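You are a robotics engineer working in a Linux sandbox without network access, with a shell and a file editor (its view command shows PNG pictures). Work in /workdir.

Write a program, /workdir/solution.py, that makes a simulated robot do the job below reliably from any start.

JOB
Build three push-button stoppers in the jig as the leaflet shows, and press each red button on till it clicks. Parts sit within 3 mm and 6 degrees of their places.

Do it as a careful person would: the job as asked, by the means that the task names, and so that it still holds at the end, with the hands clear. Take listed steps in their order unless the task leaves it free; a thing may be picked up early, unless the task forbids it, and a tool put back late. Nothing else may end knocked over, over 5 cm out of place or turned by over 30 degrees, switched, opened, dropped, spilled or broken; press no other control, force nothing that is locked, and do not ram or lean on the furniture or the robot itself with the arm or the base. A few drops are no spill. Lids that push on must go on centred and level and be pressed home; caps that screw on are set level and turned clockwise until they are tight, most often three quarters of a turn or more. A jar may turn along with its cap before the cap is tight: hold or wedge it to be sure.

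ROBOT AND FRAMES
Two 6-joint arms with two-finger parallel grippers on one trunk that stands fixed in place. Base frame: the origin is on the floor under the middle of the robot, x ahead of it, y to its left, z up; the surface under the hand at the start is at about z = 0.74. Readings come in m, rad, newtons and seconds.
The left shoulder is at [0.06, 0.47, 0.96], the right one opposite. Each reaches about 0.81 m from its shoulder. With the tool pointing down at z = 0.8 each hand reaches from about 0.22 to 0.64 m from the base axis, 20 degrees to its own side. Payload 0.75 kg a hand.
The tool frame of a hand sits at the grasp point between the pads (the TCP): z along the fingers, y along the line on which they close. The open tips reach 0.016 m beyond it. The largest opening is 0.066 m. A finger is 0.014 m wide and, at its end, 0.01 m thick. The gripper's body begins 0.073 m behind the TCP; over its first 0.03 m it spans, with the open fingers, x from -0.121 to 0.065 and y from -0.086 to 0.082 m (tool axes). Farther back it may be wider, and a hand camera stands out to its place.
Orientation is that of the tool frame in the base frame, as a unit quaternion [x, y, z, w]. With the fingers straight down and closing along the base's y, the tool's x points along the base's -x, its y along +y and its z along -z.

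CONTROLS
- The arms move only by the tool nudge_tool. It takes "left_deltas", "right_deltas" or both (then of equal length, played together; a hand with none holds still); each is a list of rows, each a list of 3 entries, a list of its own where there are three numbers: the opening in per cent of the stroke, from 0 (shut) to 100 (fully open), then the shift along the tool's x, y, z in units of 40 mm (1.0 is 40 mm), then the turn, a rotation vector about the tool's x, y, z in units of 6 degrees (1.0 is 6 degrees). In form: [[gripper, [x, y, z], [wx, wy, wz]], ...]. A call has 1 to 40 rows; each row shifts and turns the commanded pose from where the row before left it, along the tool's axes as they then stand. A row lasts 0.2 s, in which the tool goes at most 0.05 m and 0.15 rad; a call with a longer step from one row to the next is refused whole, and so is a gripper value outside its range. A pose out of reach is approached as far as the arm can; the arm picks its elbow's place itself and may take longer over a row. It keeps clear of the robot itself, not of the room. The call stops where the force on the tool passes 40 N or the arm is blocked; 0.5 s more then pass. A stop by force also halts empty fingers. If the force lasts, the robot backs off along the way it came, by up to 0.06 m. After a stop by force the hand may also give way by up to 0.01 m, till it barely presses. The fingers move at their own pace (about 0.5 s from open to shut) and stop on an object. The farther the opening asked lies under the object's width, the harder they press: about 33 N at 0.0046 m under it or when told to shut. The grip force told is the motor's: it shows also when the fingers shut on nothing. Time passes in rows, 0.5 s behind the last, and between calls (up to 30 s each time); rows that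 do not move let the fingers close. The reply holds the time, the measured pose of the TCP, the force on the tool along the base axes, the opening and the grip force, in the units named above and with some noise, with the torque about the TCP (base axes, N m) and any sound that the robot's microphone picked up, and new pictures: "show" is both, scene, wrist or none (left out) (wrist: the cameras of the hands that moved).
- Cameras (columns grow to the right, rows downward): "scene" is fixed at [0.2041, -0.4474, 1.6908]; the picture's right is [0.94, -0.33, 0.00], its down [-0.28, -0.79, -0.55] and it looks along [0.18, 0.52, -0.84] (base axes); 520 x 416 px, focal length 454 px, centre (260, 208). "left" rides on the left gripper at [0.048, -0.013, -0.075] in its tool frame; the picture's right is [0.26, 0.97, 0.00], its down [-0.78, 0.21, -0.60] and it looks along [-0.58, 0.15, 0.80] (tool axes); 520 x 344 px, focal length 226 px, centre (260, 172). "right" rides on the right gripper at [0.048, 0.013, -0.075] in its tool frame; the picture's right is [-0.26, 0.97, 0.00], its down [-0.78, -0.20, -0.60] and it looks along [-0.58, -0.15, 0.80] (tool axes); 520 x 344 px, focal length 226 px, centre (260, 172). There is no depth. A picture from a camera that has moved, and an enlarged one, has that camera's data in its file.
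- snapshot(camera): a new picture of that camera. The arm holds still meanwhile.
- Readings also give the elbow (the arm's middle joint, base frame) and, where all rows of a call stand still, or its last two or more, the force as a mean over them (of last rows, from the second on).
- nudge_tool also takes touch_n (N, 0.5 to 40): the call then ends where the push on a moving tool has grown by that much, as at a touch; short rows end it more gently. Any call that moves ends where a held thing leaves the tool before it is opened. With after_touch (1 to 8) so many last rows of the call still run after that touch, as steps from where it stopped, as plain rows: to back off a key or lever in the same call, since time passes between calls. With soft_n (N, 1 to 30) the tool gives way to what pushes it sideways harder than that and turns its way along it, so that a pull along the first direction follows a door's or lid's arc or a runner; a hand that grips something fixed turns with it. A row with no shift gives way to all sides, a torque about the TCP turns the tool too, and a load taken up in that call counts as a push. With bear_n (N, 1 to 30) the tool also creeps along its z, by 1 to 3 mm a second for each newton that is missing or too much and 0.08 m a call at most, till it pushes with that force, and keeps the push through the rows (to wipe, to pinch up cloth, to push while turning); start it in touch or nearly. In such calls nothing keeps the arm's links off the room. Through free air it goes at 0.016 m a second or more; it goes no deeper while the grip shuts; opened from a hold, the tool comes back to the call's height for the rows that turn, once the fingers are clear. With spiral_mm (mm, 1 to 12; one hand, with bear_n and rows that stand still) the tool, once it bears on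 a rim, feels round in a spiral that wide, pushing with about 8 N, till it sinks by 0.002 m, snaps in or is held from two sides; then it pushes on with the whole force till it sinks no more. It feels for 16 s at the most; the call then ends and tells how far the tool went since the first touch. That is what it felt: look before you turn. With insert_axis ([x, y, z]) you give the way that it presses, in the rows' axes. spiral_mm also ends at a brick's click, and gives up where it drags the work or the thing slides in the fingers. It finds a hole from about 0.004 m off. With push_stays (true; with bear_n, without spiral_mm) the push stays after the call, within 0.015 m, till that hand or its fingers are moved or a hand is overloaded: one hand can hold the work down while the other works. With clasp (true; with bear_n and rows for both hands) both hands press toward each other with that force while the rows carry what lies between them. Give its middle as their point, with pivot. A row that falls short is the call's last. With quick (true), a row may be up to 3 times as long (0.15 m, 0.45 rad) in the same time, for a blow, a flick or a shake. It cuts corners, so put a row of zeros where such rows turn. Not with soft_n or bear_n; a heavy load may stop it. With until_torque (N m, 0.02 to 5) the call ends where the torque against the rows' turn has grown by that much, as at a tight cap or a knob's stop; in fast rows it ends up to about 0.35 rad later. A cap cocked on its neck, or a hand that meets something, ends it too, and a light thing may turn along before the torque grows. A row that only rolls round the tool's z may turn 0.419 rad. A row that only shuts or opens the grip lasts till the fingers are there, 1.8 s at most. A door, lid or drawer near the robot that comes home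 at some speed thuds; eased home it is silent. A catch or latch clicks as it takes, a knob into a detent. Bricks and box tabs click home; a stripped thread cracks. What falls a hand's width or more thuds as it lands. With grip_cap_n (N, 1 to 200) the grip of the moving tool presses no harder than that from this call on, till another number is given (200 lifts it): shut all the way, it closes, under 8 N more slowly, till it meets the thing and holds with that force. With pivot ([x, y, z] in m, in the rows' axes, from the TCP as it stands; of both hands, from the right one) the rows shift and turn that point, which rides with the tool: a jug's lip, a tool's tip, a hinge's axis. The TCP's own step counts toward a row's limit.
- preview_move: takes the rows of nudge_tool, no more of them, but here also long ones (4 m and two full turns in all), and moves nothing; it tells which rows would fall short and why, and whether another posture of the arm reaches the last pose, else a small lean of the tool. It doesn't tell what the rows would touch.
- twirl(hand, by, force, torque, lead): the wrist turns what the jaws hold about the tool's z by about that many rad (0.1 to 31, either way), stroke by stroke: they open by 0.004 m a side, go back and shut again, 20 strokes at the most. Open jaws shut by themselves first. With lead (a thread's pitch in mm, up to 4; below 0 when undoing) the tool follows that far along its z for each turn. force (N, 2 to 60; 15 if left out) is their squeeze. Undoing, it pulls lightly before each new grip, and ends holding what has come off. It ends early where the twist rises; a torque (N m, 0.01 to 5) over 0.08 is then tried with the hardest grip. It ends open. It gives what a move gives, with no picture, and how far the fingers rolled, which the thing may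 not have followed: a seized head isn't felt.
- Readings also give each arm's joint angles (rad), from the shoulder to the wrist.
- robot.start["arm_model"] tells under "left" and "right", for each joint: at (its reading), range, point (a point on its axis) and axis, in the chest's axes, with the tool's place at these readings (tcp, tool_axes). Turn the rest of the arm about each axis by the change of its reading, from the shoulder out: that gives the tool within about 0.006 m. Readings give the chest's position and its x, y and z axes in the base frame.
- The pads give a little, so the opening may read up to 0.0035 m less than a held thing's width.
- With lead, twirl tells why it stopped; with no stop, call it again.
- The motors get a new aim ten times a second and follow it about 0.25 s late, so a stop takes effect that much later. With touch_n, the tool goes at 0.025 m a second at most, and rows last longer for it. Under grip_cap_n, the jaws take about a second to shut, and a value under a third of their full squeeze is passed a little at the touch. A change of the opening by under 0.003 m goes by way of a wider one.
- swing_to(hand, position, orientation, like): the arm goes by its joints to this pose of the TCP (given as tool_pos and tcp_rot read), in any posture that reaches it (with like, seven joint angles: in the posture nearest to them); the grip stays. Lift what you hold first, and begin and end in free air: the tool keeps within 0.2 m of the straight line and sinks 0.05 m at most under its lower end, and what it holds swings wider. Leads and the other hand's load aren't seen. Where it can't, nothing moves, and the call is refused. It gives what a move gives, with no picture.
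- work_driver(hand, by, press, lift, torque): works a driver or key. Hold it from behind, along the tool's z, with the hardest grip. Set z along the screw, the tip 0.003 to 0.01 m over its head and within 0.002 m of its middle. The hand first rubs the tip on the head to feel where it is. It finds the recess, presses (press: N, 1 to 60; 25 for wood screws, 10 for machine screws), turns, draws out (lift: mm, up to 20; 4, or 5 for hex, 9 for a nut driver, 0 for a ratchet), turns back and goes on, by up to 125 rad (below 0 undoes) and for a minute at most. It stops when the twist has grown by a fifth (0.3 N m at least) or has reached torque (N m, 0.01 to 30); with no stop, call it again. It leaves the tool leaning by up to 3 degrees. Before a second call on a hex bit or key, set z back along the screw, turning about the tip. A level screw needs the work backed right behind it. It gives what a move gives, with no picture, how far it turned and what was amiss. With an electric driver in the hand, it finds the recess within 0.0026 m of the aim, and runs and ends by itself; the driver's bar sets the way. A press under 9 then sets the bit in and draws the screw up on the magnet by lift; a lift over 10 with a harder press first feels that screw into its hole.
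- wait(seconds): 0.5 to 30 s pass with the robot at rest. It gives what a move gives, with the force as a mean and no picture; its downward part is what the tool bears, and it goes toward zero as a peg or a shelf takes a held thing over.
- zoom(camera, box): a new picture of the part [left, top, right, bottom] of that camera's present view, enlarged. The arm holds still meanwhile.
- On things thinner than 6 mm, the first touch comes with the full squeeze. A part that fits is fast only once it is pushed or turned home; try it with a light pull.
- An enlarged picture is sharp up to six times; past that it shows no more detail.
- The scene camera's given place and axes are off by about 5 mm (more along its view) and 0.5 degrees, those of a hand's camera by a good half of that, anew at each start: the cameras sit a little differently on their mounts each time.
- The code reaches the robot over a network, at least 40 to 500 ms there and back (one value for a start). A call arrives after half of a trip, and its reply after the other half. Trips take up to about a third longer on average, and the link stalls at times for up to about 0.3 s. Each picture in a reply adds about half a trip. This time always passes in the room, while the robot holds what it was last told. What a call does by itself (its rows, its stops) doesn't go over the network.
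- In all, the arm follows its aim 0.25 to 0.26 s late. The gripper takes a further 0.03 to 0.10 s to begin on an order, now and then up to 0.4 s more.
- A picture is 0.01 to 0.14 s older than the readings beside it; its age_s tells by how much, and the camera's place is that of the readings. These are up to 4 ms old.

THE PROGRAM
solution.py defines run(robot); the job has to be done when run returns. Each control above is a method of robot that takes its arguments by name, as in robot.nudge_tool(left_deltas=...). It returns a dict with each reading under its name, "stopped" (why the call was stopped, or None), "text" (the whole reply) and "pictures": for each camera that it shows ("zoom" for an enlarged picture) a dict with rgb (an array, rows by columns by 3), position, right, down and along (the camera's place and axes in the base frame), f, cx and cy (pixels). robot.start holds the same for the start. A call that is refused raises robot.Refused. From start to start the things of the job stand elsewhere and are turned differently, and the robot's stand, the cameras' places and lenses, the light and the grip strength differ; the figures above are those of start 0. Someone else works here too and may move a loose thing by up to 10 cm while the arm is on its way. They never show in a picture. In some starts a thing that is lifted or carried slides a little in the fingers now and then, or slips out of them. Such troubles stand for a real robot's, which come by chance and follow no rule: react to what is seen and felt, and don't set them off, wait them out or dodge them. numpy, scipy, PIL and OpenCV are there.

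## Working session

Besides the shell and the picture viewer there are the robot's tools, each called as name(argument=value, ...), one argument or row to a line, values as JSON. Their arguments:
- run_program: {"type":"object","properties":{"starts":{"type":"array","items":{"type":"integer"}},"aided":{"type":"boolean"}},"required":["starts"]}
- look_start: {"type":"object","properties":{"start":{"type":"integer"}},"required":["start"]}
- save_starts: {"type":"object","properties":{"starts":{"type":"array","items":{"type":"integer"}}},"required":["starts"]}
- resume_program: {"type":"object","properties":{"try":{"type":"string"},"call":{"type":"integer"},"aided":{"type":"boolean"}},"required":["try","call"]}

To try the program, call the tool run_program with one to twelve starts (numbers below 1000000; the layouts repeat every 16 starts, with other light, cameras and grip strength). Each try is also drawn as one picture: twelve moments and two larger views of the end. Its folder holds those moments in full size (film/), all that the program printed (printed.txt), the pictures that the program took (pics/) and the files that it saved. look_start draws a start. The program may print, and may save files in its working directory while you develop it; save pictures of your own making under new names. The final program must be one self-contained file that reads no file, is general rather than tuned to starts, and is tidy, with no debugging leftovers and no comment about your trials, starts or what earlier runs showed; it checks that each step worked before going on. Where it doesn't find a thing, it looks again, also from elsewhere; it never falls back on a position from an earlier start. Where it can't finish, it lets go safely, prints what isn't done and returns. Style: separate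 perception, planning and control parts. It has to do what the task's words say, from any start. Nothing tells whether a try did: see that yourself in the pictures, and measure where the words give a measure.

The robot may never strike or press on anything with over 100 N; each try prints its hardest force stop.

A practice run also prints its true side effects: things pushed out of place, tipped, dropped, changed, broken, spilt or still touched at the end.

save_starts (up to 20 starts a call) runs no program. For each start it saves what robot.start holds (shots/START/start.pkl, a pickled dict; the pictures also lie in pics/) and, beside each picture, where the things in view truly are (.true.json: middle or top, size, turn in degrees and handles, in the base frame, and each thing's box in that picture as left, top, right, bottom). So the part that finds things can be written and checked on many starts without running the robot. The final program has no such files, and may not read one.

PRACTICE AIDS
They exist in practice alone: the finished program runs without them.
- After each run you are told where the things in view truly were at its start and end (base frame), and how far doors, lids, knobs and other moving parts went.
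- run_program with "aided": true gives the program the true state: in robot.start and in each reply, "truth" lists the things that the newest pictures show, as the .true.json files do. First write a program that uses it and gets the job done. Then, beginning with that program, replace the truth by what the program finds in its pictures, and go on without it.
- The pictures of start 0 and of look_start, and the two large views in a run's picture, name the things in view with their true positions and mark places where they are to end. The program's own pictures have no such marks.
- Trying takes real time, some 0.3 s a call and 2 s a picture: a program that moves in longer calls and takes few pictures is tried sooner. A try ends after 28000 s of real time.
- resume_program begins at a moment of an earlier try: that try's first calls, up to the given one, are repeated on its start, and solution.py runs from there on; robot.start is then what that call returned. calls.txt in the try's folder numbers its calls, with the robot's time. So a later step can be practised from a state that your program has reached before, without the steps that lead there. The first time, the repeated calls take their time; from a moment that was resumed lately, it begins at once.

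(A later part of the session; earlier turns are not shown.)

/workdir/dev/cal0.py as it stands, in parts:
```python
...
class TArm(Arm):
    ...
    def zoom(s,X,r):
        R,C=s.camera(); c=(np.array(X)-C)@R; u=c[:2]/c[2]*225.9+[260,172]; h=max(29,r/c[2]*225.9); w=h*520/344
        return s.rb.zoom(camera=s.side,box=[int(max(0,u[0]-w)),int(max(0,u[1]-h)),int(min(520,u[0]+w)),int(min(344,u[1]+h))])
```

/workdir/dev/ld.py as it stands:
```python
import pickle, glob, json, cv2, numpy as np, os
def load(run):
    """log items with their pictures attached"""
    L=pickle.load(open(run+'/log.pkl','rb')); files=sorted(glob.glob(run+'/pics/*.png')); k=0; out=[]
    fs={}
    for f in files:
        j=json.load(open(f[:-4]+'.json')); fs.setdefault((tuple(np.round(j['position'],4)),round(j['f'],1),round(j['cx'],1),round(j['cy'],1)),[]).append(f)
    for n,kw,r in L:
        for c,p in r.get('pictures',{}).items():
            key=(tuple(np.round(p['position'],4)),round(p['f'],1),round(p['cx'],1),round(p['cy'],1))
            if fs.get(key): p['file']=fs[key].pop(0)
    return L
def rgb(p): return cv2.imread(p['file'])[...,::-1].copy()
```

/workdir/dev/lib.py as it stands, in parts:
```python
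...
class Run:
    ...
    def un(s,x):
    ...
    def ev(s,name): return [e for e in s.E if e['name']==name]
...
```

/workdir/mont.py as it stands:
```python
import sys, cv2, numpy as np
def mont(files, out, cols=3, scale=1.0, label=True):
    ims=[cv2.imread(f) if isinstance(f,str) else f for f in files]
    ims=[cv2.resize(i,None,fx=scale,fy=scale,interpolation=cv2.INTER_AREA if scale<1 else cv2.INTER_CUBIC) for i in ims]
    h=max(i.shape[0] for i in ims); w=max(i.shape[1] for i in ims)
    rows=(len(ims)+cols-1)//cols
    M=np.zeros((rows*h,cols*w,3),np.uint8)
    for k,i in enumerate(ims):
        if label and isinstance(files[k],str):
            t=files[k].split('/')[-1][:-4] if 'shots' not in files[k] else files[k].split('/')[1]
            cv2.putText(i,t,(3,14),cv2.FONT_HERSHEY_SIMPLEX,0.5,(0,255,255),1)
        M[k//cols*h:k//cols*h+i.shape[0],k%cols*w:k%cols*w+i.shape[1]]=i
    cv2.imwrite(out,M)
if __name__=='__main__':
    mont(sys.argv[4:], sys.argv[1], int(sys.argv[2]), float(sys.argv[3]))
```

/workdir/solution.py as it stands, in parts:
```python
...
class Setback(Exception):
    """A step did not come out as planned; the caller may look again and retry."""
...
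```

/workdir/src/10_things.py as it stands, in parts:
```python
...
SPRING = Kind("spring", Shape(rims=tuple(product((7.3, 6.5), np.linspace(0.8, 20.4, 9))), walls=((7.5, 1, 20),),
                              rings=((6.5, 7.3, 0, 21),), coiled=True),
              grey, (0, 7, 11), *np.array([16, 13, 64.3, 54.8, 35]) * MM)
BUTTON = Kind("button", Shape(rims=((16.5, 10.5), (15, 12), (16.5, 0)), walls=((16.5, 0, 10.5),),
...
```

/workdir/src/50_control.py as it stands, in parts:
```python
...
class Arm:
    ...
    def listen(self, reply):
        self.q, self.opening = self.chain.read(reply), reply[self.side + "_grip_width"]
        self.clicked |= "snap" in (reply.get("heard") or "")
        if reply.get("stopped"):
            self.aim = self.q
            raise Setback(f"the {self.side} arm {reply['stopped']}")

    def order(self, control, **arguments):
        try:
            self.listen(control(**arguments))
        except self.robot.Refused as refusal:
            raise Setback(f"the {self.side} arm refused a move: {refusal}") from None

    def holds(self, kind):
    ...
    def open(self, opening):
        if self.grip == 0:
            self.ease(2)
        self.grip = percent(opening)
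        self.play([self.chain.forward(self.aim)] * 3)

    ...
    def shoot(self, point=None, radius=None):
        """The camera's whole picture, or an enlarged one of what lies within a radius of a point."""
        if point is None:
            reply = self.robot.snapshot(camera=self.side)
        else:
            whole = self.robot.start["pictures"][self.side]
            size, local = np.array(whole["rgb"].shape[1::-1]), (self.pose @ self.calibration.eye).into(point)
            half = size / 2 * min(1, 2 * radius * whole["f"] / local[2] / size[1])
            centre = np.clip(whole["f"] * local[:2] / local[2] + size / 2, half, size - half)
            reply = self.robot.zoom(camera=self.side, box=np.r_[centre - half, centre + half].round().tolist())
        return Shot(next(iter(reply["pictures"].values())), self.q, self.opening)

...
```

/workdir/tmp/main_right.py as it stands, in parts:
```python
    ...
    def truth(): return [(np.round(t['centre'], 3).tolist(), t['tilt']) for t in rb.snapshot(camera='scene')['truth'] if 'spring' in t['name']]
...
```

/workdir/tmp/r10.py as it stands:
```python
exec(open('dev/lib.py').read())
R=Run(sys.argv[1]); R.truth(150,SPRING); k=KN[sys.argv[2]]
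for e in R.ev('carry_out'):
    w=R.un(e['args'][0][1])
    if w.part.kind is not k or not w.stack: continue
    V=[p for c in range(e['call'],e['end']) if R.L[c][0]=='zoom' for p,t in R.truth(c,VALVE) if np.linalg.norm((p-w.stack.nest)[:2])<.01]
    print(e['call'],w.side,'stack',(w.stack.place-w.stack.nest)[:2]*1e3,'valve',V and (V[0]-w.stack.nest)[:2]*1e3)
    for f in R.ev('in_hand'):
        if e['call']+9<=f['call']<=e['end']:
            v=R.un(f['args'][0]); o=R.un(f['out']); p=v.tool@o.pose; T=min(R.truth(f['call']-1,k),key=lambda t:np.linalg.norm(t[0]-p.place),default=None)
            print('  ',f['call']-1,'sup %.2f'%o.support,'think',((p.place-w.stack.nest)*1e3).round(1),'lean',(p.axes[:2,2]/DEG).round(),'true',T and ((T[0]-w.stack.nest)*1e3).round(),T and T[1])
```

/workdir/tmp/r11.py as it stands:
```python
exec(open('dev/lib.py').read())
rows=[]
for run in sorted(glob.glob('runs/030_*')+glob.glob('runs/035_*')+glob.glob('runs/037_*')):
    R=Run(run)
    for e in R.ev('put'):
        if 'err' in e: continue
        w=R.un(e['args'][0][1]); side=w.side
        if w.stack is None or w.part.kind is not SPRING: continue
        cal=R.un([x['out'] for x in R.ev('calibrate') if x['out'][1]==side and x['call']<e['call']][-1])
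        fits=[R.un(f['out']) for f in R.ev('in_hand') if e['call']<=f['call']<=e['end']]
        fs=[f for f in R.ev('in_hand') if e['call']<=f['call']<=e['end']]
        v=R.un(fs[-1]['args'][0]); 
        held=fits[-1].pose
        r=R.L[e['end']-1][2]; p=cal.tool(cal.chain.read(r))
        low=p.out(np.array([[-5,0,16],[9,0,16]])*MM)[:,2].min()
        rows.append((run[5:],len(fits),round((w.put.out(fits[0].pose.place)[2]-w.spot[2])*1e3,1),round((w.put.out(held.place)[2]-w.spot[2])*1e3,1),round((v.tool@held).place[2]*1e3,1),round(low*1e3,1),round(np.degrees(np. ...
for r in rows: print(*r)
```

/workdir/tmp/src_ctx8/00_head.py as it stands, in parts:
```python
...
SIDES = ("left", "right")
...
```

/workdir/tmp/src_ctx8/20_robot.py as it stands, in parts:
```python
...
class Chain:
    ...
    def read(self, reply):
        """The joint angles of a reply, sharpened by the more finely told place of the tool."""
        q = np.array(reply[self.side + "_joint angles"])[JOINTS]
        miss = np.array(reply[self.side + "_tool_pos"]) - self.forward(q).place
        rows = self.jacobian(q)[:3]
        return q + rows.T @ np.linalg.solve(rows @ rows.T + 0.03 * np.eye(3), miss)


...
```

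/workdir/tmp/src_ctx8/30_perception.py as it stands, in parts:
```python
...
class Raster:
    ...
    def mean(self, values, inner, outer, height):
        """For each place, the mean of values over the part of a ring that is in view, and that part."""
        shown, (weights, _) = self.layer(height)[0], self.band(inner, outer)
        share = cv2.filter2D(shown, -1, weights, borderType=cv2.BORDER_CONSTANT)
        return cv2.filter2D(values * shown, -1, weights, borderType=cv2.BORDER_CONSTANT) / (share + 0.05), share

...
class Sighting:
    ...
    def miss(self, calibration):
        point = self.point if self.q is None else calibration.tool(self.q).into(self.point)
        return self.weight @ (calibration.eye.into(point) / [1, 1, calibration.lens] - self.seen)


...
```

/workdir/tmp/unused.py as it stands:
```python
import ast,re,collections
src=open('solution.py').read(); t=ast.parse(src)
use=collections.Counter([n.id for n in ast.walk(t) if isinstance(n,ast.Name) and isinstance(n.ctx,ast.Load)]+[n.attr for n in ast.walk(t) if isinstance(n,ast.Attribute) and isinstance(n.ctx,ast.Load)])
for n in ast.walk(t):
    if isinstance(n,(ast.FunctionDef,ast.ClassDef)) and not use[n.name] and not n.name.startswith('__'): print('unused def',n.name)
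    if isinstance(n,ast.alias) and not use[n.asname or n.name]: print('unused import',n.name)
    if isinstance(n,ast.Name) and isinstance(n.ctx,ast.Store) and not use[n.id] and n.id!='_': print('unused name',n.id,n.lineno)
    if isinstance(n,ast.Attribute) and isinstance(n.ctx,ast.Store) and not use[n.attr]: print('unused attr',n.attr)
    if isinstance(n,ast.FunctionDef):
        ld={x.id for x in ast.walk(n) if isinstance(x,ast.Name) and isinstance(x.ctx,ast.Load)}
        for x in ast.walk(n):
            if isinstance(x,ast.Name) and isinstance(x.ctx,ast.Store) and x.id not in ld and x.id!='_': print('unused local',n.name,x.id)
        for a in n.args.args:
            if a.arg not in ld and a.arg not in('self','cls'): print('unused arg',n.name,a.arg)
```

run_program(
  starts=[78,73,80,81,82,83,84,85,86,87],
  aided=true,
)

```text
start 78: the program ran to its end; ended at 895 s after 501 calls; force stops 0; side effects: none; picture: runs/038_start78/film.png
truly, at the start (base frame, m): stopper valve middle [0.274, 0.46, 0.765], turned 149.0 degrees; valve seal middle [0.54, 0.277, 0.746], turned 22.0 degrees; stopper body middle [0.314, 0.252, 0.76], turned -138.0 degrees; button spring middle [0.504, -0.087, 0.751], turned 104.0 degrees; stopper valve middle [0.314, 0.548, 0.765], turned 151.0 degrees; valve seal middle [0.493, 0.589, 0.746], turned -128.0 degrees; stopper body middle [0.478, 0.389, 0.76], turned -81.0 degrees; button spring middle [0.298, -0.147, 0.751], turned 60.0 degrees; stopper valve middle [0.541, 0.194, 0.765], turned -137.0 degrees; valve seal middle [0.44, 0.479, 0.746], turned -115.0 degrees; stopper body middle [0.633, 0.341, 0.76], turned 168.0 degrees; button spring middle [0.359, -0.107, 0.751], turned 1.0 degrees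; push button middle [0.324, -0.046, 0.746], turned -29.0 degrees; push button middle [0.53, 0.032, 0.746], turned 64.0 degrees; push button middle [0.265, 0.118, 0.746], turned 158.0 degrees; ribbed pressure screw middle [0.325, 0.715, 0.753], turned -90.0 degrees
truly, at the end (base frame, m): stopper body middle [0.391, 0.14, 0.781], turned -143.0 degrees; button spring middle [0.391, 0.054, 0.786], turned 122.0 degrees; stopper body middle [0.39, 0.056, 0.781], turned -121.0 degrees; stopper body middle [0.39, 0.224, 0.781], turned 149.0 degrees; push button middle [0.391, 0.14, 0.804], turned -11.0 degrees; push button middle [0.39, 0.055, 0.804], turned 53.0 degrees; push button middle [0.39, 0.225, 0.804], turned 167.0 degrees; ribbed pressure screw middle [0.325, 0.715, 0.753], turned -90.0 degrees; blue handled key middle [0.54, 0.695, 0.779], turned 0.0 degrees; screw base middle [0.37, 0.84, 0.758], turned -90.0 degrees; silvered liner middle [0.54, 0.83, 0.829], turned 90.0 degrees
Setback: there is no spring in the fingers.
All three stoppers are built and clicked.
calls 502 real 1167 cpu 113

start 73: the program ran to its end; ended at 790 s after 452 calls; force stops 0; side effects: none; picture: runs/038_start73/film.png
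truly, at the start (base frame, m): stopper valve middle [0.478, 0.144, 0.765], turned -2.0 degrees; valve seal middle [0.54, 0.254, 0.746], turned -32.0 degrees; stopper body middle [0.584, -0.245, 0.76], turned 99.0 degrees; button spring middle [0.359, 0.001, 0.751], turned -14.0 degrees; stopper valve middle [0.377, 0.126, 0.765], turned -27.0 degrees; valve seal middle [0.455, 0.259, 0.746], turned -10.0 degrees; stopper body middle [0.55, 0.094, 0.76], turned 92.0 degrees; button spring middle [0.611, -0.069, 0.751], turned 162.0 degrees; stopper valve middle [0.534, -0.088, 0.765], turned 102.0 degrees; valve seal middle [0.372, 0.268, 0.746], turned 51.0 degrees; stopper body middle [0.39, -0.251, 0.76], turned 5.0 degrees; button spring middle [0.449, -0.256, 0.751], turned 79.0 degrees; push button middle [0.35, -0.329, 0.746], turned -164.0 degrees; push button middle [0.409, -0.417, 0.746], turned 39.0 degrees; push button middle [0.603, -0.125, 0.746], turned 106.0 degrees
truly, at the end (base frame, m): stopper valve middle [0.44, -0.06, 0.779], turned -18.0 degrees; valve seal middle [0.44, -0.06, 0.764], turned -77.0 degrees; stopper body middle [0.44, -0.061, 0.781], turned 123.0 degrees; stopper valve middle [0.441, 0.025, 0.779], turned -29.0 degrees; valve seal middle [0.441, -0.146, 0.764], turned -59.0 degrees; stopper body middle [0.441, 0.025, 0.781], turned 81.0 degrees; button spring middle [0.439, 0.025, 0.786], turned 177.0 degrees; stopper body middle [0.441, -0.145, 0.781], turned 13.0 degrees; push button middle [0.441, -0.145, 0.804], turned -149.0 degrees; push button middle [0.44, -0.06, 0.804], turned 78.0 degrees; push button middle [0.441, 0.025, 0.804], turned 127.0 degrees; ribbed pressure screw middle [0.375, 0.515, 0.753], turned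 -90.0 degrees; screw base middle [0.42, 0.64, 0.758], turned -90.0 degrees; silvered liner middle [0.59, 0.63, 0.829], turned 90.0 degrees; blue handled key middle [0.59, 0.495, 0.779], turned 0.0 degrees
All three stoppers are built and clicked.
calls 453 real 1071 cpu 121

start 80: the program ran to its end; ended at 1004 s after 508 calls; force stops 0; side effects: none; picture: runs/038_start80/film.png
truly, at the start (base frame, m): stopper valve middle [0.337, 0.426, 0.765], turned 36.0 degrees; valve seal middle [0.517, 0.176, 0.746], turned -111.0 degrees; stopper body middle [0.41, 0.278, 0.76], turned 9.0 degrees; button spring middle [0.396, -0.154, 0.751], turned -143.0 degrees; stopper valve middle [0.608, 0.211, 0.765], turned -72.0 degrees; valve seal middle [0.664, 0.324, 0.746], turned 94.0 degrees; stopper body middle [0.345, -0.078, 0.76], turned -4.0 degrees; button spring middle [0.558, -0.066, 0.751], turned 16.0 degrees; stopper valve middle [0.603, 0.054, 0.765], turned 33.0 degrees; valve seal middle [0.494, 0.296, 0.746], turned -173.0 degrees; stopper body middle [0.623, -0.222, 0.76], turned 177.0 degrees; button spring middle [0.394, -0.24, 0.751], turned -16.0 degrees; push button middle [0.351, -0.162, 0.746], turned -99.0 degrees; push button middle [0.461, -0.225, 0.746], turned 172.0 degrees; push button middle [0.474, -0.301, 0.746], turned -73.0 degrees
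truly, at the end (base frame, m): stopper body middle [0.44, 0.126, 0.781], turned -6.0 degrees; stopper body middle [0.441, 0.04, 0.781], turned 10.0 degrees; button spring middle [0.441, 0.126, 0.786], turned 19.0 degrees; stopper body middle [0.44, -0.045, 0.781], turned -157.0 degrees; push button middle [0.441, 0.125, 0.804], turned -47.0 degrees; push button middle [0.441, 0.041, 0.804], turned -166.0 degrees; push button middle [0.441, -0.045, 0.804], turned -47.0 degrees; ribbed pressure screw middle [0.375, 0.615, 0.753], turned -90.0 degrees; screw base middle [0.42, 0.74, 0.758], turned -90.0 degrees; blue handled key middle [0.59, 0.595, 0.779], turned 0.0 degrees; silvered liner middle [0.59, 0.73, 0.829], turned 90.0 degrees
Setback: there is no body in the fingers.
Setback: a button is not where it was.
All three stoppers are built and clicked.
calls 509 real 1296 cpu 153

start 81: the program ran to its end; ended at 966 s after 527 calls; force stops 0; side effects: none; picture: runs/038_start81/film.png
truly, at the start (base frame, m): stopper valve middle [0.479, 0.325, 0.765], turned 140.0 degrees; valve seal middle [0.503, 0.127, 0.746], turned 171.0 degrees; stopper body middle [0.311, 0.159, 0.76], turned -26.0 degrees; button spring middle [0.465, -0.046, 0.751], turned -4.0 degrees; stopper valve middle [0.499, 0.039, 0.765], turned -38.0 degrees; valve seal middle [0.421, 0.18, 0.746], turned -168.0 degrees; stopper body middle [0.499, -0.131, 0.76], turned 119.0 degrees; button spring middle [0.281, -0.117, 0.751], turned -113.0 degrees; stopper valve middle [0.574, 0.068, 0.765], turned 108.0 degrees; valve seal middle [0.332, 0.31, 0.746], turned -133.0 degrees; stopper body middle [0.528, -0.382, 0.76], turned -159.0 degrees; button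 spring middle [0.271, -0.347, 0.751], turned -24.0 degrees; push button middle [0.452, -0.289, 0.746], turned -95.0 degrees; push button middle [0.4, -0.426, 0.746], turned 117.0 degrees; push button middle [0.335, -0.307, 0.746], turned -124.0 degrees; blue handled key middle [0.54, 0.495, 0.779], turned 0.0 degrees
truly, at the end (base frame, m): stopper body middle [0.39, 0.026, 0.781], turned -28.0 degrees; button spring middle [0.388, 0.025, 0.786], turned 36.0 degrees; stopper body middle [0.391, -0.145, 0.781], turned 124.0 degrees; valve seal middle [0.39, 0.025, 0.764], turned -164.0 degrees; stopper body middle [0.39, -0.06, 0.781], turned -118.0 degrees; push button middle [0.39, 0.026, 0.804], turned -63.0 degrees; push button middle [0.39, -0.06, 0.804], turned 159.0 degrees; push button middle [0.391, -0.145, 0.804], turned -110.0 degrees; ribbed pressure screw middle [0.325, 0.515, 0.753], turned -90.0 degrees; screw base middle [0.37, 0.64, 0.758], turned -90.0 degrees; silvered liner middle [0.54, 0.63, 0.829], turned 90.0 degrees; blue handled key middle [0.54, 0.495, 0.779], turned 0.0 degrees; parts block middle [0.302, 0.83, 0.746], turned -90.0 degrees
Setback: there is no seal in the fingers.
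Setback: a seal has turned in the fingers.
All three stoppers are built and clicked.
calls 528 real 1326 cpu 163

start 82: the program ran to its end; ended at 955 s after 445 calls; force stops 0; side effects: none; picture: runs/038_start82/film.png
truly, at the start (base frame, m): stopper valve middle [0.524, 0.384, 0.765], turned 162.0 degrees; valve seal middle [0.27, 0.181, 0.746], turned 91.0 degrees; stopper body middle [0.462, 0.1, 0.76], turned -16.0 degrees; button spring middle [0.362, -0.147, 0.751], turned 171.0 degrees; stopper valve middle [0.433, 0.347, 0.765], turned 11.0 degrees; valve seal middle [0.344, 0.503, 0.746], turned -147.0 degrees; stopper body middle [0.482, 0.006, 0.76], turned -139.0 degrees; button spring middle [0.471, -0.223, 0.751], turned -115.0 degrees; stopper valve middle [0.532, 0.224, 0.765], turned 70.0 degrees; valve seal middle [0.433, 0.267, 0.746], turned -107.0 degrees; stopper body middle [0.467, -0.129, 0.76], turned -145.0 degrees; button spring middle [0.377, -0.198, 0.751], turned 103.0 degrees; push button middle [0.298, -0.201, 0.746], turned 42.0 degrees; push button middle [0.243, 0.072, 0.746], turned 39.0 degrees; push button middle [0.247, -0.301, 0.746], turned 79.0 degrees; leaflet middle [0.735, 0.094, 0.873], turned -84.0 degrees
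truly, at the end (base frame, m): stopper valve middle [0.34, 0.091, 0.779], turned 118.0 degrees; stopper body middle [0.339, 0.176, 0.781], turned -19.0 degrees; stopper valve middle [0.34, 0.175, 0.779], turned -16.0 degrees; stopper body middle [0.34, 0.09, 0.781], turned -140.0 degrees; button spring middle [0.34, 0.09, 0.786], turned -82.0 degrees; stopper valve middle [0.34, 0.005, 0.779], turned 36.0 degrees; stopper body middle [0.341, 0.004, 0.781], turned -126.0 degrees; push button middle [0.34, 0.091, 0.804], turned 13.0 degrees; push button middle [0.34, 0.175, 0.804], turned -2.0 degrees; push button middle [0.34, 0.005, 0.804], turned 142.0 degrees; ribbed pressure screw middle [0.275, 0.665, 0.753], turned -90.0 degrees; blue handled key middle [0.49, 0.645, 0.779], turned 0.0 degrees; screw base middle [0.32, 0.79, 0.758], turned -90.0 degrees; silvered liner middle [0.49, 0.78, 0.829], turned 90.0 degrees
All three stoppers are built and clicked.
calls 446 real 1169 cpu 101

start 83: the program ran to its end; ended at 846 s after 421 calls; force stops 0; side effects: none; picture: runs/038_start83/film.png
truly, at the start (base frame, m): stopper valve middle [0.268, 0.215, 0.765], turned 121.0 degrees; valve seal middle [0.328, 0.319, 0.746], turned 58.0 degrees; stopper body middle [0.5, 0.028, 0.76], turned 75.0 degrees; button spring middle [0.294, -0.188, 0.751], turned 165.0 degrees; stopper valve middle [0.613, 0.359, 0.765], turned 157.0 degrees; valve seal middle [0.491, 0.178, 0.746], turned 65.0 degrees; stopper body middle [0.442, -0.154, 0.76], turned -104.0 degrees; button spring middle [0.444, -0.236, 0.751], turned 160.0 degrees; stopper valve middle [0.336, 0.476, 0.765], turned 36.0 degrees; valve seal middle [0.413, 0.247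, 0.746], turned 101.0 degrees; stopper body middle [0.316, 0.123, 0.76], turned 111.0 degrees; button spring middle [0.261, -0.078, 0.751], turned 163.0 degrees; push button middle [0.569, -0.127, 0.746], turned -152.0 degrees; push button middle [0.299, 0.039, 0.746], turned 120.0 degrees; push button middle [0.367, -0.243, 0.746], turned 77.0 degrees; leaflet middle [0.764, -0.006, 0.873], turned -80.0 degrees
truly, at the end (base frame, m): stopper body middle [0.391, 0.041, 0.781], turned 67.0 degrees; valve seal middle [0.391, -0.045, 0.764], turned 42.0 degrees; stopper body middle [0.391, -0.045, 0.781], turned -90.0 degrees; button spring middle [0.391, 0.04, 0.786], turned -173.0 degrees; stopper body middle [0.39, 0.124, 0.781], turned 87.0 degrees; push button middle [0.39, 0.041, 0.804], turned -128.0 degrees; push button middle [0.39, 0.125, 0.804], turned 120.0 degrees; push button middle [0.391, -0.045, 0.804], turned 92.0 degrees; ribbed pressure screw middle [0.325, 0.615, 0.753], turned -90.0 degrees; blue handled key middle [0.54, 0.595, 0.779], turned 0.0 degrees; screw base middle [0.37, 0.74, 0.758], turned -90.0 degrees; silvered liner middle [0.54, 0.73, 0.829], turned 90.0 degrees
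All three stoppers are built and clicked.
calls 422 real 1067 cpu 97

start 84: the program ran to its end; ended at 759 s after 441 calls; force stops 0; side effects: none; picture: runs/038_start84/film.png
truly, at the start (base frame, m): stopper valve middle [0.468, 0.397, 0.765], turned 146.0 degrees; valve seal middle [0.345, 0.375, 0.746], turned 78.0 degrees; stopper body middle [0.567, 0.15, 0.76], turned 161.0 degrees; button spring middle [0.341, -0.124, 0.751], turned 4.0 degrees; stopper valve middle [0.33, 0.459, 0.765], turned 148.0 degrees; valve seal middle [0.466, 0.481, 0.746], turned -170.0 degrees; stopper body middle [0.296, 0.251, 0.76], turned -79.0 degrees; button spring middle [0.498, 0.104, 0.751], turned 30.0 degrees; stopper valve middle [0.296, 0.043, 0.765], turned 53.0 degrees; valve seal middle [0.306, 0.118, 0.746], turned 24.0 degrees; stopper body middle [0.524, -0.082, 0.76], turned 151.0 degrees; button spring middle [0.296, -0.101, 0.751], turned -128.0 degrees; push button middle [0.543, 0.033, 0.746], turned 128.0 degrees; push button middle [0.482, 0.21, 0.746], turned -53.0 degrees; push button middle [0.406, -0.08, 0.746], turned 5.0 degrees; blue handled key middle [0.54, 0.695, 0.779], turned 0.0 degrees
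truly, at the end (base frame, m): stopper body middle [0.389, 0.225, 0.781], turned 156.0 degrees; valve seal middle [0.39, 0.054, 0.764], turned 137.0 degrees; stopper body middle [0.39, 0.14, 0.781], turned -81.0 degrees; button spring middle [0.39, 0.139, 0.786], turned 27.0 degrees; stopper body middle [0.39, 0.054, 0.781], turned 169.0 degrees; push button middle [0.39, 0.139, 0.804], turned 125.0 degrees; push button middle [0.39, 0.225, 0.804], turned -58.0 degrees; push button middle [0.39, 0.055, 0.804], turned 14.0 degrees; ribbed pressure screw middle [0.325, 0.715, 0.753], turned -90.0 degrees; blue handled key middle [0.54, 0.695, 0.779], turned 0.0 degrees; screw base middle [0.37, 0.84, 0.758], turned -90.0 degrees; silvered liner middle [0.54, 0.83, 0.829], turned 90.0 degrees
All three stoppers are built and clicked.
calls 442 real 1018 cpu 91

start 85: the program ran to its end; ended at 778 s after 441 calls; force stops 0; side effects: none; picture: runs/038_start85/film.png
truly, at the start (base frame, m): stopper valve middle [0.379, 0.394, 0.765], turned 59.0 degrees; valve seal middle [0.304, 0.271, 0.746], turned -29.0 degrees; stopper body middle [0.302, 0.137, 0.76], turned -74.0 degrees; button spring middle [0.344, -0.23, 0.751], turned 162.0 degrees; stopper valve middle [0.406, 0.292, 0.765], turned -106.0 degrees; valve seal middle [0.459, 0.448, 0.746], turned -72.0 degrees; stopper body middle [0.509, 0.082, 0.76], turned -156.0 degrees; button spring middle [0.629, -0.085, 0.751], turned 160.0 degrees; stopper valve middle [0.597, 0.5, 0.765], turned -175.0 degrees; valve seal middle [0.672, 0.26, 0.746], turned -169.0 degrees; stopper body middle [0.553, -0.067, 0.76], turned -177.0 degrees; button spring middle [0.442, -0.196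, 0.751], turned -9.0 degrees; push button middle [0.329, -0.151, 0.746], turned -159.0 degrees; push button middle [0.393, -0.127, 0.746], turned -174.0 degrees; push button middle [0.315, 0.06, 0.746], turned 83.0 degrees; blue handled key middle [0.54, 0.645, 0.779], turned 0.0 degrees
truly, at the end (base frame, m): stopper body middle [0.39, 0.174, 0.781], turned -92.0 degrees; stopper valve middle [0.39, 0.09, 0.779], turned -128.0 degrees; valve seal middle [0.39, 0.091, 0.764], turned -117.0 degrees; stopper body middle [0.39, 0.091, 0.781], turned -164.0 degrees; stopper valve middle [0.391, 0.005, 0.779], turned 134.0 degrees; stopper body middle [0.391, 0.005, 0.781], turned -161.0 degrees; button spring middle [0.391, 0.09, 0.786], turned 47.0 degrees; push button middle [0.391, 0.005, 0.804], turned -155.0 degrees; push button middle [0.39, 0.09, 0.804], turned -130.0 degrees; push button middle [0.39, 0.174, 0.804], turned 59.0 degrees; ribbed pressure screw middle [0.325, 0.665, 0.753], turned -90.0 degrees; blue handled key middle [0.54, 0.645, 0.779], turned 0.0 degrees; screw base middle [0.37, 0.79, 0.758], turned -90.0 degrees; silvered liner middle [0.54, 0.78, 0.829], turned 90.0 degrees
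All three stoppers are built and clicked.
calls 442 real 1107 cpu 127

start 86: the program ran to its end; ended at 820 s after 466 calls; force stops 0; side effects: none; picture: runs/038_start86/film.png
truly, at the start (base frame, m): stopper valve middle [0.423, 0.26, 0.765], turned -169.0 degrees; valve seal middle [0.468, 0.187, 0.746], turned 84.0 degrees; stopper body middle [0.551, 0.039, 0.76], turned 84.0 degrees; button spring middle [0.617, -0.225, 0.751], turned 176.0 degrees; stopper valve middle [0.34, 0.158, 0.765], turned -149.0 degrees; valve seal middle [0.345, -0.026, 0.746], turned -59.0 degrees; stopper body middle [0.565, -0.055, 0.76], turned -130.0 degrees; button spring middle [0.562, -0.301, 0.751], turned 14.0 degrees; stopper valve middle [0.441, 0.346, 0.765], turned -70.0 degrees; valve seal middle [0.591, 0.138, 0.746], turned -45.0 degrees; stopper body middle [0.583, -0.16, 0.76], turned 7.0 degrees; button spring middle [0.468, -0.252, 0.751], turned -69.0 degrees; push button middle [0.502, -0.177, 0.746], turned 27.0 degrees; push button middle [0.41, -0.313, 0.746], turned 161.0 degrees; push button middle [0.376, -0.14, 0.746], turned 155.0 degrees
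truly, at the end (base frame, m): stopper body middle [0.44, 0.075, 0.781], turned 78.0 degrees; button spring middle [0.442, 0.075, 0.786], turned -156.0 degrees; stopper body middle [0.44, -0.094, 0.781], turned -125.0 degrees; stopper body middle [0.44, -0.01, 0.781], turned 27.0 degrees; push button middle [0.44, -0.01, 0.804], turned 89.0 degrees; push button middle [0.441, -0.095, 0.804], turned -178.0 degrees; push button middle [0.44, 0.075, 0.804], turned -166.0 degrees; ribbed pressure screw middle [0.375, 0.565, 0.753], turned -90.0 degrees; screw base middle [0.42, 0.69, 0.758], turned -90.0 degrees; blue handled key middle [0.59, 0.545, 0.779], turned 0.0 degrees; silvered liner middle [0.59, 0.68, 0.829], turned 90.0 degrees
Setback: there is no seal in the fingers.
All three stoppers are built and clicked.
calls 467 real 1120 cpu 140

start 87: the program ran to its end; ended at 816 s after 458 calls; force stops 0; side effects: none; picture: runs/038_start87/film.png
truly, at the start (base frame, m): stopper valve middle [0.609, -0.07, 0.765], turned -98.0 degrees; valve seal middle [0.307, 0.2, 0.746], turned 70.0 degrees; stopper body middle [0.493, -0.102, 0.76], turned -73.0 degrees; button spring middle [0.492, -0.167, 0.751], turned 7.0 degrees; stopper valve middle [0.341, 0.117, 0.765], turned -83.0 degrees; valve seal middle [0.419, 0.198, 0.746], turned 75.0 degrees; stopper body middle [0.311, -0.186, 0.76], turned -85.0 degrees; button spring middle [0.546, -0.213, 0.751], turned 172.0 degrees; stopper valve middle [0.291, -0.01, 0.765], turned -134.0 degrees; valve seal middle [0.6, 0.2, 0.746], turned 27.0 degrees; stopper body middle [0.481, -0.391, 0.76], turned -133.0 degrees; button spring middle [0.582, -0.496, 0.751], turned 159.0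 degrees; push button middle [0.593, -0.174, 0.746], turned 82.0 degrees; push button middle [0.319, -0.452, 0.746], turned -152.0 degrees; push button middle [0.286, -0.312, 0.746], turned 158.0 degrees; leaflet middle [0.77, -0.264, 0.873], turned -97.0 degrees
truly, at the end (base frame, m): stopper valve middle [0.391, -0.16, 0.779], turned -27.0 degrees; stopper body middle [0.39, -0.245, 0.781], turned -79.0 degrees; button spring middle [0.39, -0.075, 0.786], turned 21.0 degrees; valve seal middle [0.39, -0.245, 0.764], turned 22.0 degrees; stopper body middle [0.39, -0.075, 0.781], turned -54.0 degrees; valve seal middle [0.389, -0.075, 0.764], turned -4.0 degrees; stopper body middle [0.39, -0.161, 0.781], turned -101.0 degrees; push button middle [0.39, -0.075, 0.804], turned 102.0 degrees; push button middle [0.39, -0.245, 0.804], turned -122.0 degrees; push button middle [0.391, -0.16, 0.804], turned 166.0 degrees; screw base middle [0.37, 0.54, 0.758], turned -90.0 degrees; ribbed pressure screw middle [0.325, 0.415, 0.753], turned -90.0 degrees; silvered liner middle [0.54, 0.53, 0.829], turned 90.0 degrees; blue handled key middle [0.54, 0.395, 0.779], turned 0.0 degrees
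All three stoppers are built and clicked.
calls 459 real 1091 cpu 116
```

```bash
cd /workdir; cat > tmp/r13.py <<'E'
exec(open('dev/lib.py').read())
for run in sys.argv[1:]:
    R=Run(run); R.truth(150,SPRING)
    for e in R.ev('carry_out'):
        if 'err' not in e: continue
        w=R.un(e['args'][0][1]); k=w.part.kind
        print(run[5:],e['call'],e['end'],w.side,k.name,(w.part.place[:2]*1e3).round(),e['err'])
        for c in range(e['call'],min(e['end']+1,len(R.L))):
            n,kw,r=R.L[c]
            if n=='zoom':
                T=sorted(R.truth(c,k),key=lambda t:np.linalg.norm(t[0]-w.part.place))[:2]
                print('     ',c,'grip %.1f'%(R.L[c-1][2].get(w.side+'_grip_width',0)*1e3),[(list((p*1e3).round()),t) for p,t in T])
            if r.get('heard'): print('     ',c,'heard',r['heard'])
E
python3 tmp/r13.py runs/038_* 2>&1 | sed 's/np.float64//g' | cut -c1-170; sed -i "s#glob.glob('runs/030_\*')+glob.glob('runs/035_\*')+glob.glob('runs/037_\*')#glob.glob('runs/'+sys.argv[1]+'_*')#" tmp/r11.py; python3 tmp/r11.py 038 | paste - - -
```

```text
038_start78 344 351 left spring [ -30. -246.] Setback('there is no spring in the fingers')
      346 grip 32.4 [([(-31.0), (-247.0), (0.0)], 0), ([(-92.0), (-287.0), (0.0)], 0)]
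038_start80 222 229 left body [-30. 240.] Setback('there is no body in the fingers')
      224 grip 66.0 [([(-30.0), (238.0), (0.0)], 0), ([(-95.0), (-118.0), (0.0)], 0)]
038_start80 442 445 left button [ -89. -201.] Setback('a button is not where it was')
      444 grip 49.0 [([(-89.0), (-202.0), (0.0)], 0), ([(1.0), (-85.0), (58.0)], 0)]
038_start81 156 163 left seal [-57. 370.] Setback('there is no seal in the fingers')
      158 grip 32.8 [([(-58.0), (370.0), (0.0)], 0), ([(31.0), (240.0), (0.0)], 0)]
038_start81 204 228 left seal [ -9. 346.] Setback('a seal has turned in the fingers')
      206 grip 32.7 [([(-10.0), (345.0), (0.0)], 0), ([(31.0), (240.0), (0.0)], 0)]
      211 grip 15.4 [([(-9.0), (345.0), (0.0)], 0), ([(31.0), (240.0), (0.0)], 0)]
      215 grip 15.4 [([(31.0), (240.0), (0.0)], 0), ([(113.0), (187.0), (0.0)], 0)]
      218 grip 15.5 [([(31.0), (240.0), (0.0)], 0), ([(113.0), (187.0), (0.0)], 0)]
      222 grip 15.2 [([(-10.0), (345.0), (80.0)], 11), ([(31.0), (240.0), (0.0)], 0)]
      225 grip 15.1 [([(-9.0), (347.0), (0.0)], 3), ([(31.0), (240.0), (0.0)], 0)]
038_start86 153 160 left seal [ 28. 198.] Setback('there is no seal in the fingers')
      155 grip 32.6 [([(28.0), (197.0), (0.0)], 0), ([(151.0), (148.0), (0.0)], 0)]
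038_start73 2 -1.6 -3.1 54.1 70.0 0	038_start73 2 0.5 1.0 56.2 69.0 0	038_start73 2 -3.6 -5.0 53.3 71.3 28
038_start78 2 2.0 2.5 56.2 65.4 10	038_start78 2 -3.4 0.5 59.3 67.7 20	038_start78 2 -2.5 -3.3 55.0 71.3 28
038_start80 2 -1.2 -1.0 54.5 67.7 0	038_start80 2 -0.4 -0.4 56.2 70.9 15	038_start80 2 0.3 0.7 56.5 72.4 32
038_start81 2 1.8 2.0 55.8 66.7 0	038_start81 2 0.5 0.8 56.1 68.3 5	038_start81 2 0.4 0.5 56.3 66.8 5
038_start82 2 -0.6 -0.4 54.7 68.0 0	038_start82 2 -0.2 0.3 54.8 67.3 15	038_start82 2 3.4 3.4 56.2 65.9 28
038_start83 2 -0.4 -0.4 55.9 69.9 0	038_start83 2 -0.2 -2.1 54.2 69.5 0	038_start83 2 1.5 0.6 54.7 69.7 10
038_start84 2 -0.2 0.3 55.7 68.1 0	038_start84 2 -0.8 -0.8 56.3 70.2 10	038_start84 2 -1.1 -0.7 54.7 67.2 15
038_start85 2 -2.1 -2.7 52.7 67.1 0	038_start85 2 -0.9 -0.1 54.5 65.6 20	038_start85 2 1.1 1.1 55.0 66.4 0
038_start86 2 0.4 0.7 55.9 68.1 0	038_start86 2 -0.4 0.3 57.3 66.8 5	038_start86 2 -0.2 0.2 57.4 67.4 24
038_start87 2 1.2 -0.0 54.3 67.9 0	038_start87 2 1.8 -1.0 53.2 67.0 0	038_start87 2 1.8 1.6 55.3 65.7 0
```

```bash
cd /workdir && python3 tmp/r10.py runs/038_start81 seal | head -30; cat > tmp/r14.py <<'E'
exec(open('dev/lib.py').read())
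from collections import Counter
C={}
for run in sorted(sum((glob.glob('runs/'+a+'_*') for a in sys.argv[1:]),[])):
    R=Run(run)
    for e in R.ev('enter'):
        w=R.un(e['args'][0][1])
        if not w.stack: continue
        n=sum(e['call']<=p['call']<e['end'] for p in R.ev('plunge'))
        C.setdefault(w.part.kind.name,Counter())[('err%d'%n if 'err' in e else n)]+=1
    for nm in ('reseat','press'): C.setdefault(nm,Counter()).update(R.un(e['args'][0][1]).part.kind.name for e in R.ev(nm))
    for side in SIDES:
        es=[x for x in R.ev('calibrate') if x['out'][1]==side]; e=es[-1]; c=R.un(e['out']); m=np.array([np.linalg.norm(s.miss(c)) for s in R.un(e['args'][1])])
        C.setdefault('cal',[]).append('%d:%.1f'%(len(m),np.sqrt((m**2).mean())))
    C.setdefault('waits',[]).append(sum(n=='wait' for n,_,_ in R.L))
for k,v in C.items(): print(k,dict(v) if isinstance(v,Counter) else v)
E
python3 tmp/r14.py 038
```

```text
156 left stack [0.01 0.15] valve [0. 0.]
204 left stack [0.01 0.15] valve [0. 0.]
   215 sup 0.94 think [ 0.1  0.5 86.2] lean [-0.  0.] true [ 0.  0. 85.] 0
   218 sup 0.89 think [-0.4  1.3 56.9] lean [ 6. -8.] true [ 0.  0. 51.] 11
   222 sup 0.89 think [-10.6 261.2  86.1] lean [ 8. -6.] true [-10. 260.  80.] 11
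   225 sup 0.86 think [ -9.2 262.9   2.8] lean [ 5. -3.] true [ -9. 262.   0.] 3
267 left stack [-0.56  0.97] valve [-1.  1.]
   278 sup 0.97 think [-0.8  0.6 86.3] lean [-1.  0.] true [ 0.  0. 85.] 0
   281 sup 0.97 think [-0.3  0.5 55.1] lean [-0.  0.] true [ 0.  0. 53.] 0
290 left stack [-0.31 -0.01] valve [ 0. -1.]
   301 sup 0.97 think [-0.7 -0.2 86.2] lean [-0.  0.] true [ 0. -1. 85.] 0
   304 sup 0.91 think [-1.  1. 53.] lean [ 0. -0.] true [-1.  0. 51.] 0
313 left stack [0.36 0.69] valve [1. 0.]
   324 sup 0.89 think [ 1.   0.2 86.8] lean [-0. -0.] true [ 2. -1. 86.] 0
   327 sup 0.86 think [ 0.1  1.7 53. ] lean [-0. -0.] true [ 1.  0. 52.] 0
valve {1: 30}
seal {2: 1, 1: 29, 'err1': 1}
body {1: 30}
spring {1: 30}
button {1: 30}
reseat {}
press {'button': 1}
cal ['13:0.6', '17:0.8', '17:1.0', '11:0.5', '17:1.2', '17:0.7', '17:0.8', '17:0.8', '17:1.1', '14:0.6', '16:1.1', '17:0.7', '16:0.9', '12:0.7', '16:1.3', '13:0.5', '17:0.8', '17:0.7', '12:0.9', '15:0.5']
waits [16, 24, 13, 13, 23, 15, 20, 15, 12, 13]
```

```bash
cd /workdir && python3 - <<'E'
p='src/10_things.py'; s=open(p).read()
s=s.replace("np.array([16, 13, 64.3, 54.8, 35])","np.array([16, 12.5, 64.3, 54.8, 35])")
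open(p,'w').write(s)
p='src/50_control.py'; s=open(p).read()
s=s.replace('''    def order(self, control, **arguments):
        try:
            self.listen(control(**arguments))
        except self.robot.Refused as refusal:
            raise Setback(f"the {self.side} arm refused a move: {refusal}") from None
''','''    def ask(self, control, **arguments):
        try:
            return control(**arguments)
        except self.robot.Refused as refusal:
            raise Setback(f"the robot refused a call for its {self.side} arm: {refusal}") from None

    def order(self, control, **arguments):
        self.listen(self.ask(control, **arguments))
''')
s=s.replace("reply = self.robot.snapshot(camera=self.side)","reply = self.ask(self.robot.snapshot, camera=self.side)")
s=s.replace("""            reply = self.robot.zoom(camera=self.side, box=np.r_[centre - half, centre + half].round().tolist())
""","""            box = np.r_[centre - half, centre + half].round().tolist()
            reply = self.ask(self.robot.zoom, camera=self.side, box=box)
""")
open(p,'w').write(s)
E
./build.sh final && python3 tmp/unused.py; awk 'length>120' solution.py | head; grep -n "truth\|open(\|pickle\|print(" solution.py; cp solution.py tmp/final_039.py
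```

```text
1564 solution.py
unused arg black b
unused def run
1141:            self.open(self.opening + 8 * MM)
1143:        self.open(FULL_OPENING)
1153:    def open(self, opening):
1327:        self.arm.open(opening)
1329:            self.arm.open(self.kind.width + MM)
1347:                print(f"Could not set a {self.kind.name} right, as {setback}.")
1532:                print(f"Setback: {setback}.")
1562:            print(f"Stopped, as {setback}.")
1564:    print("Not done: " + "; ".join(undone) + "." if undone else "All three stoppers are built and clicked.")
```

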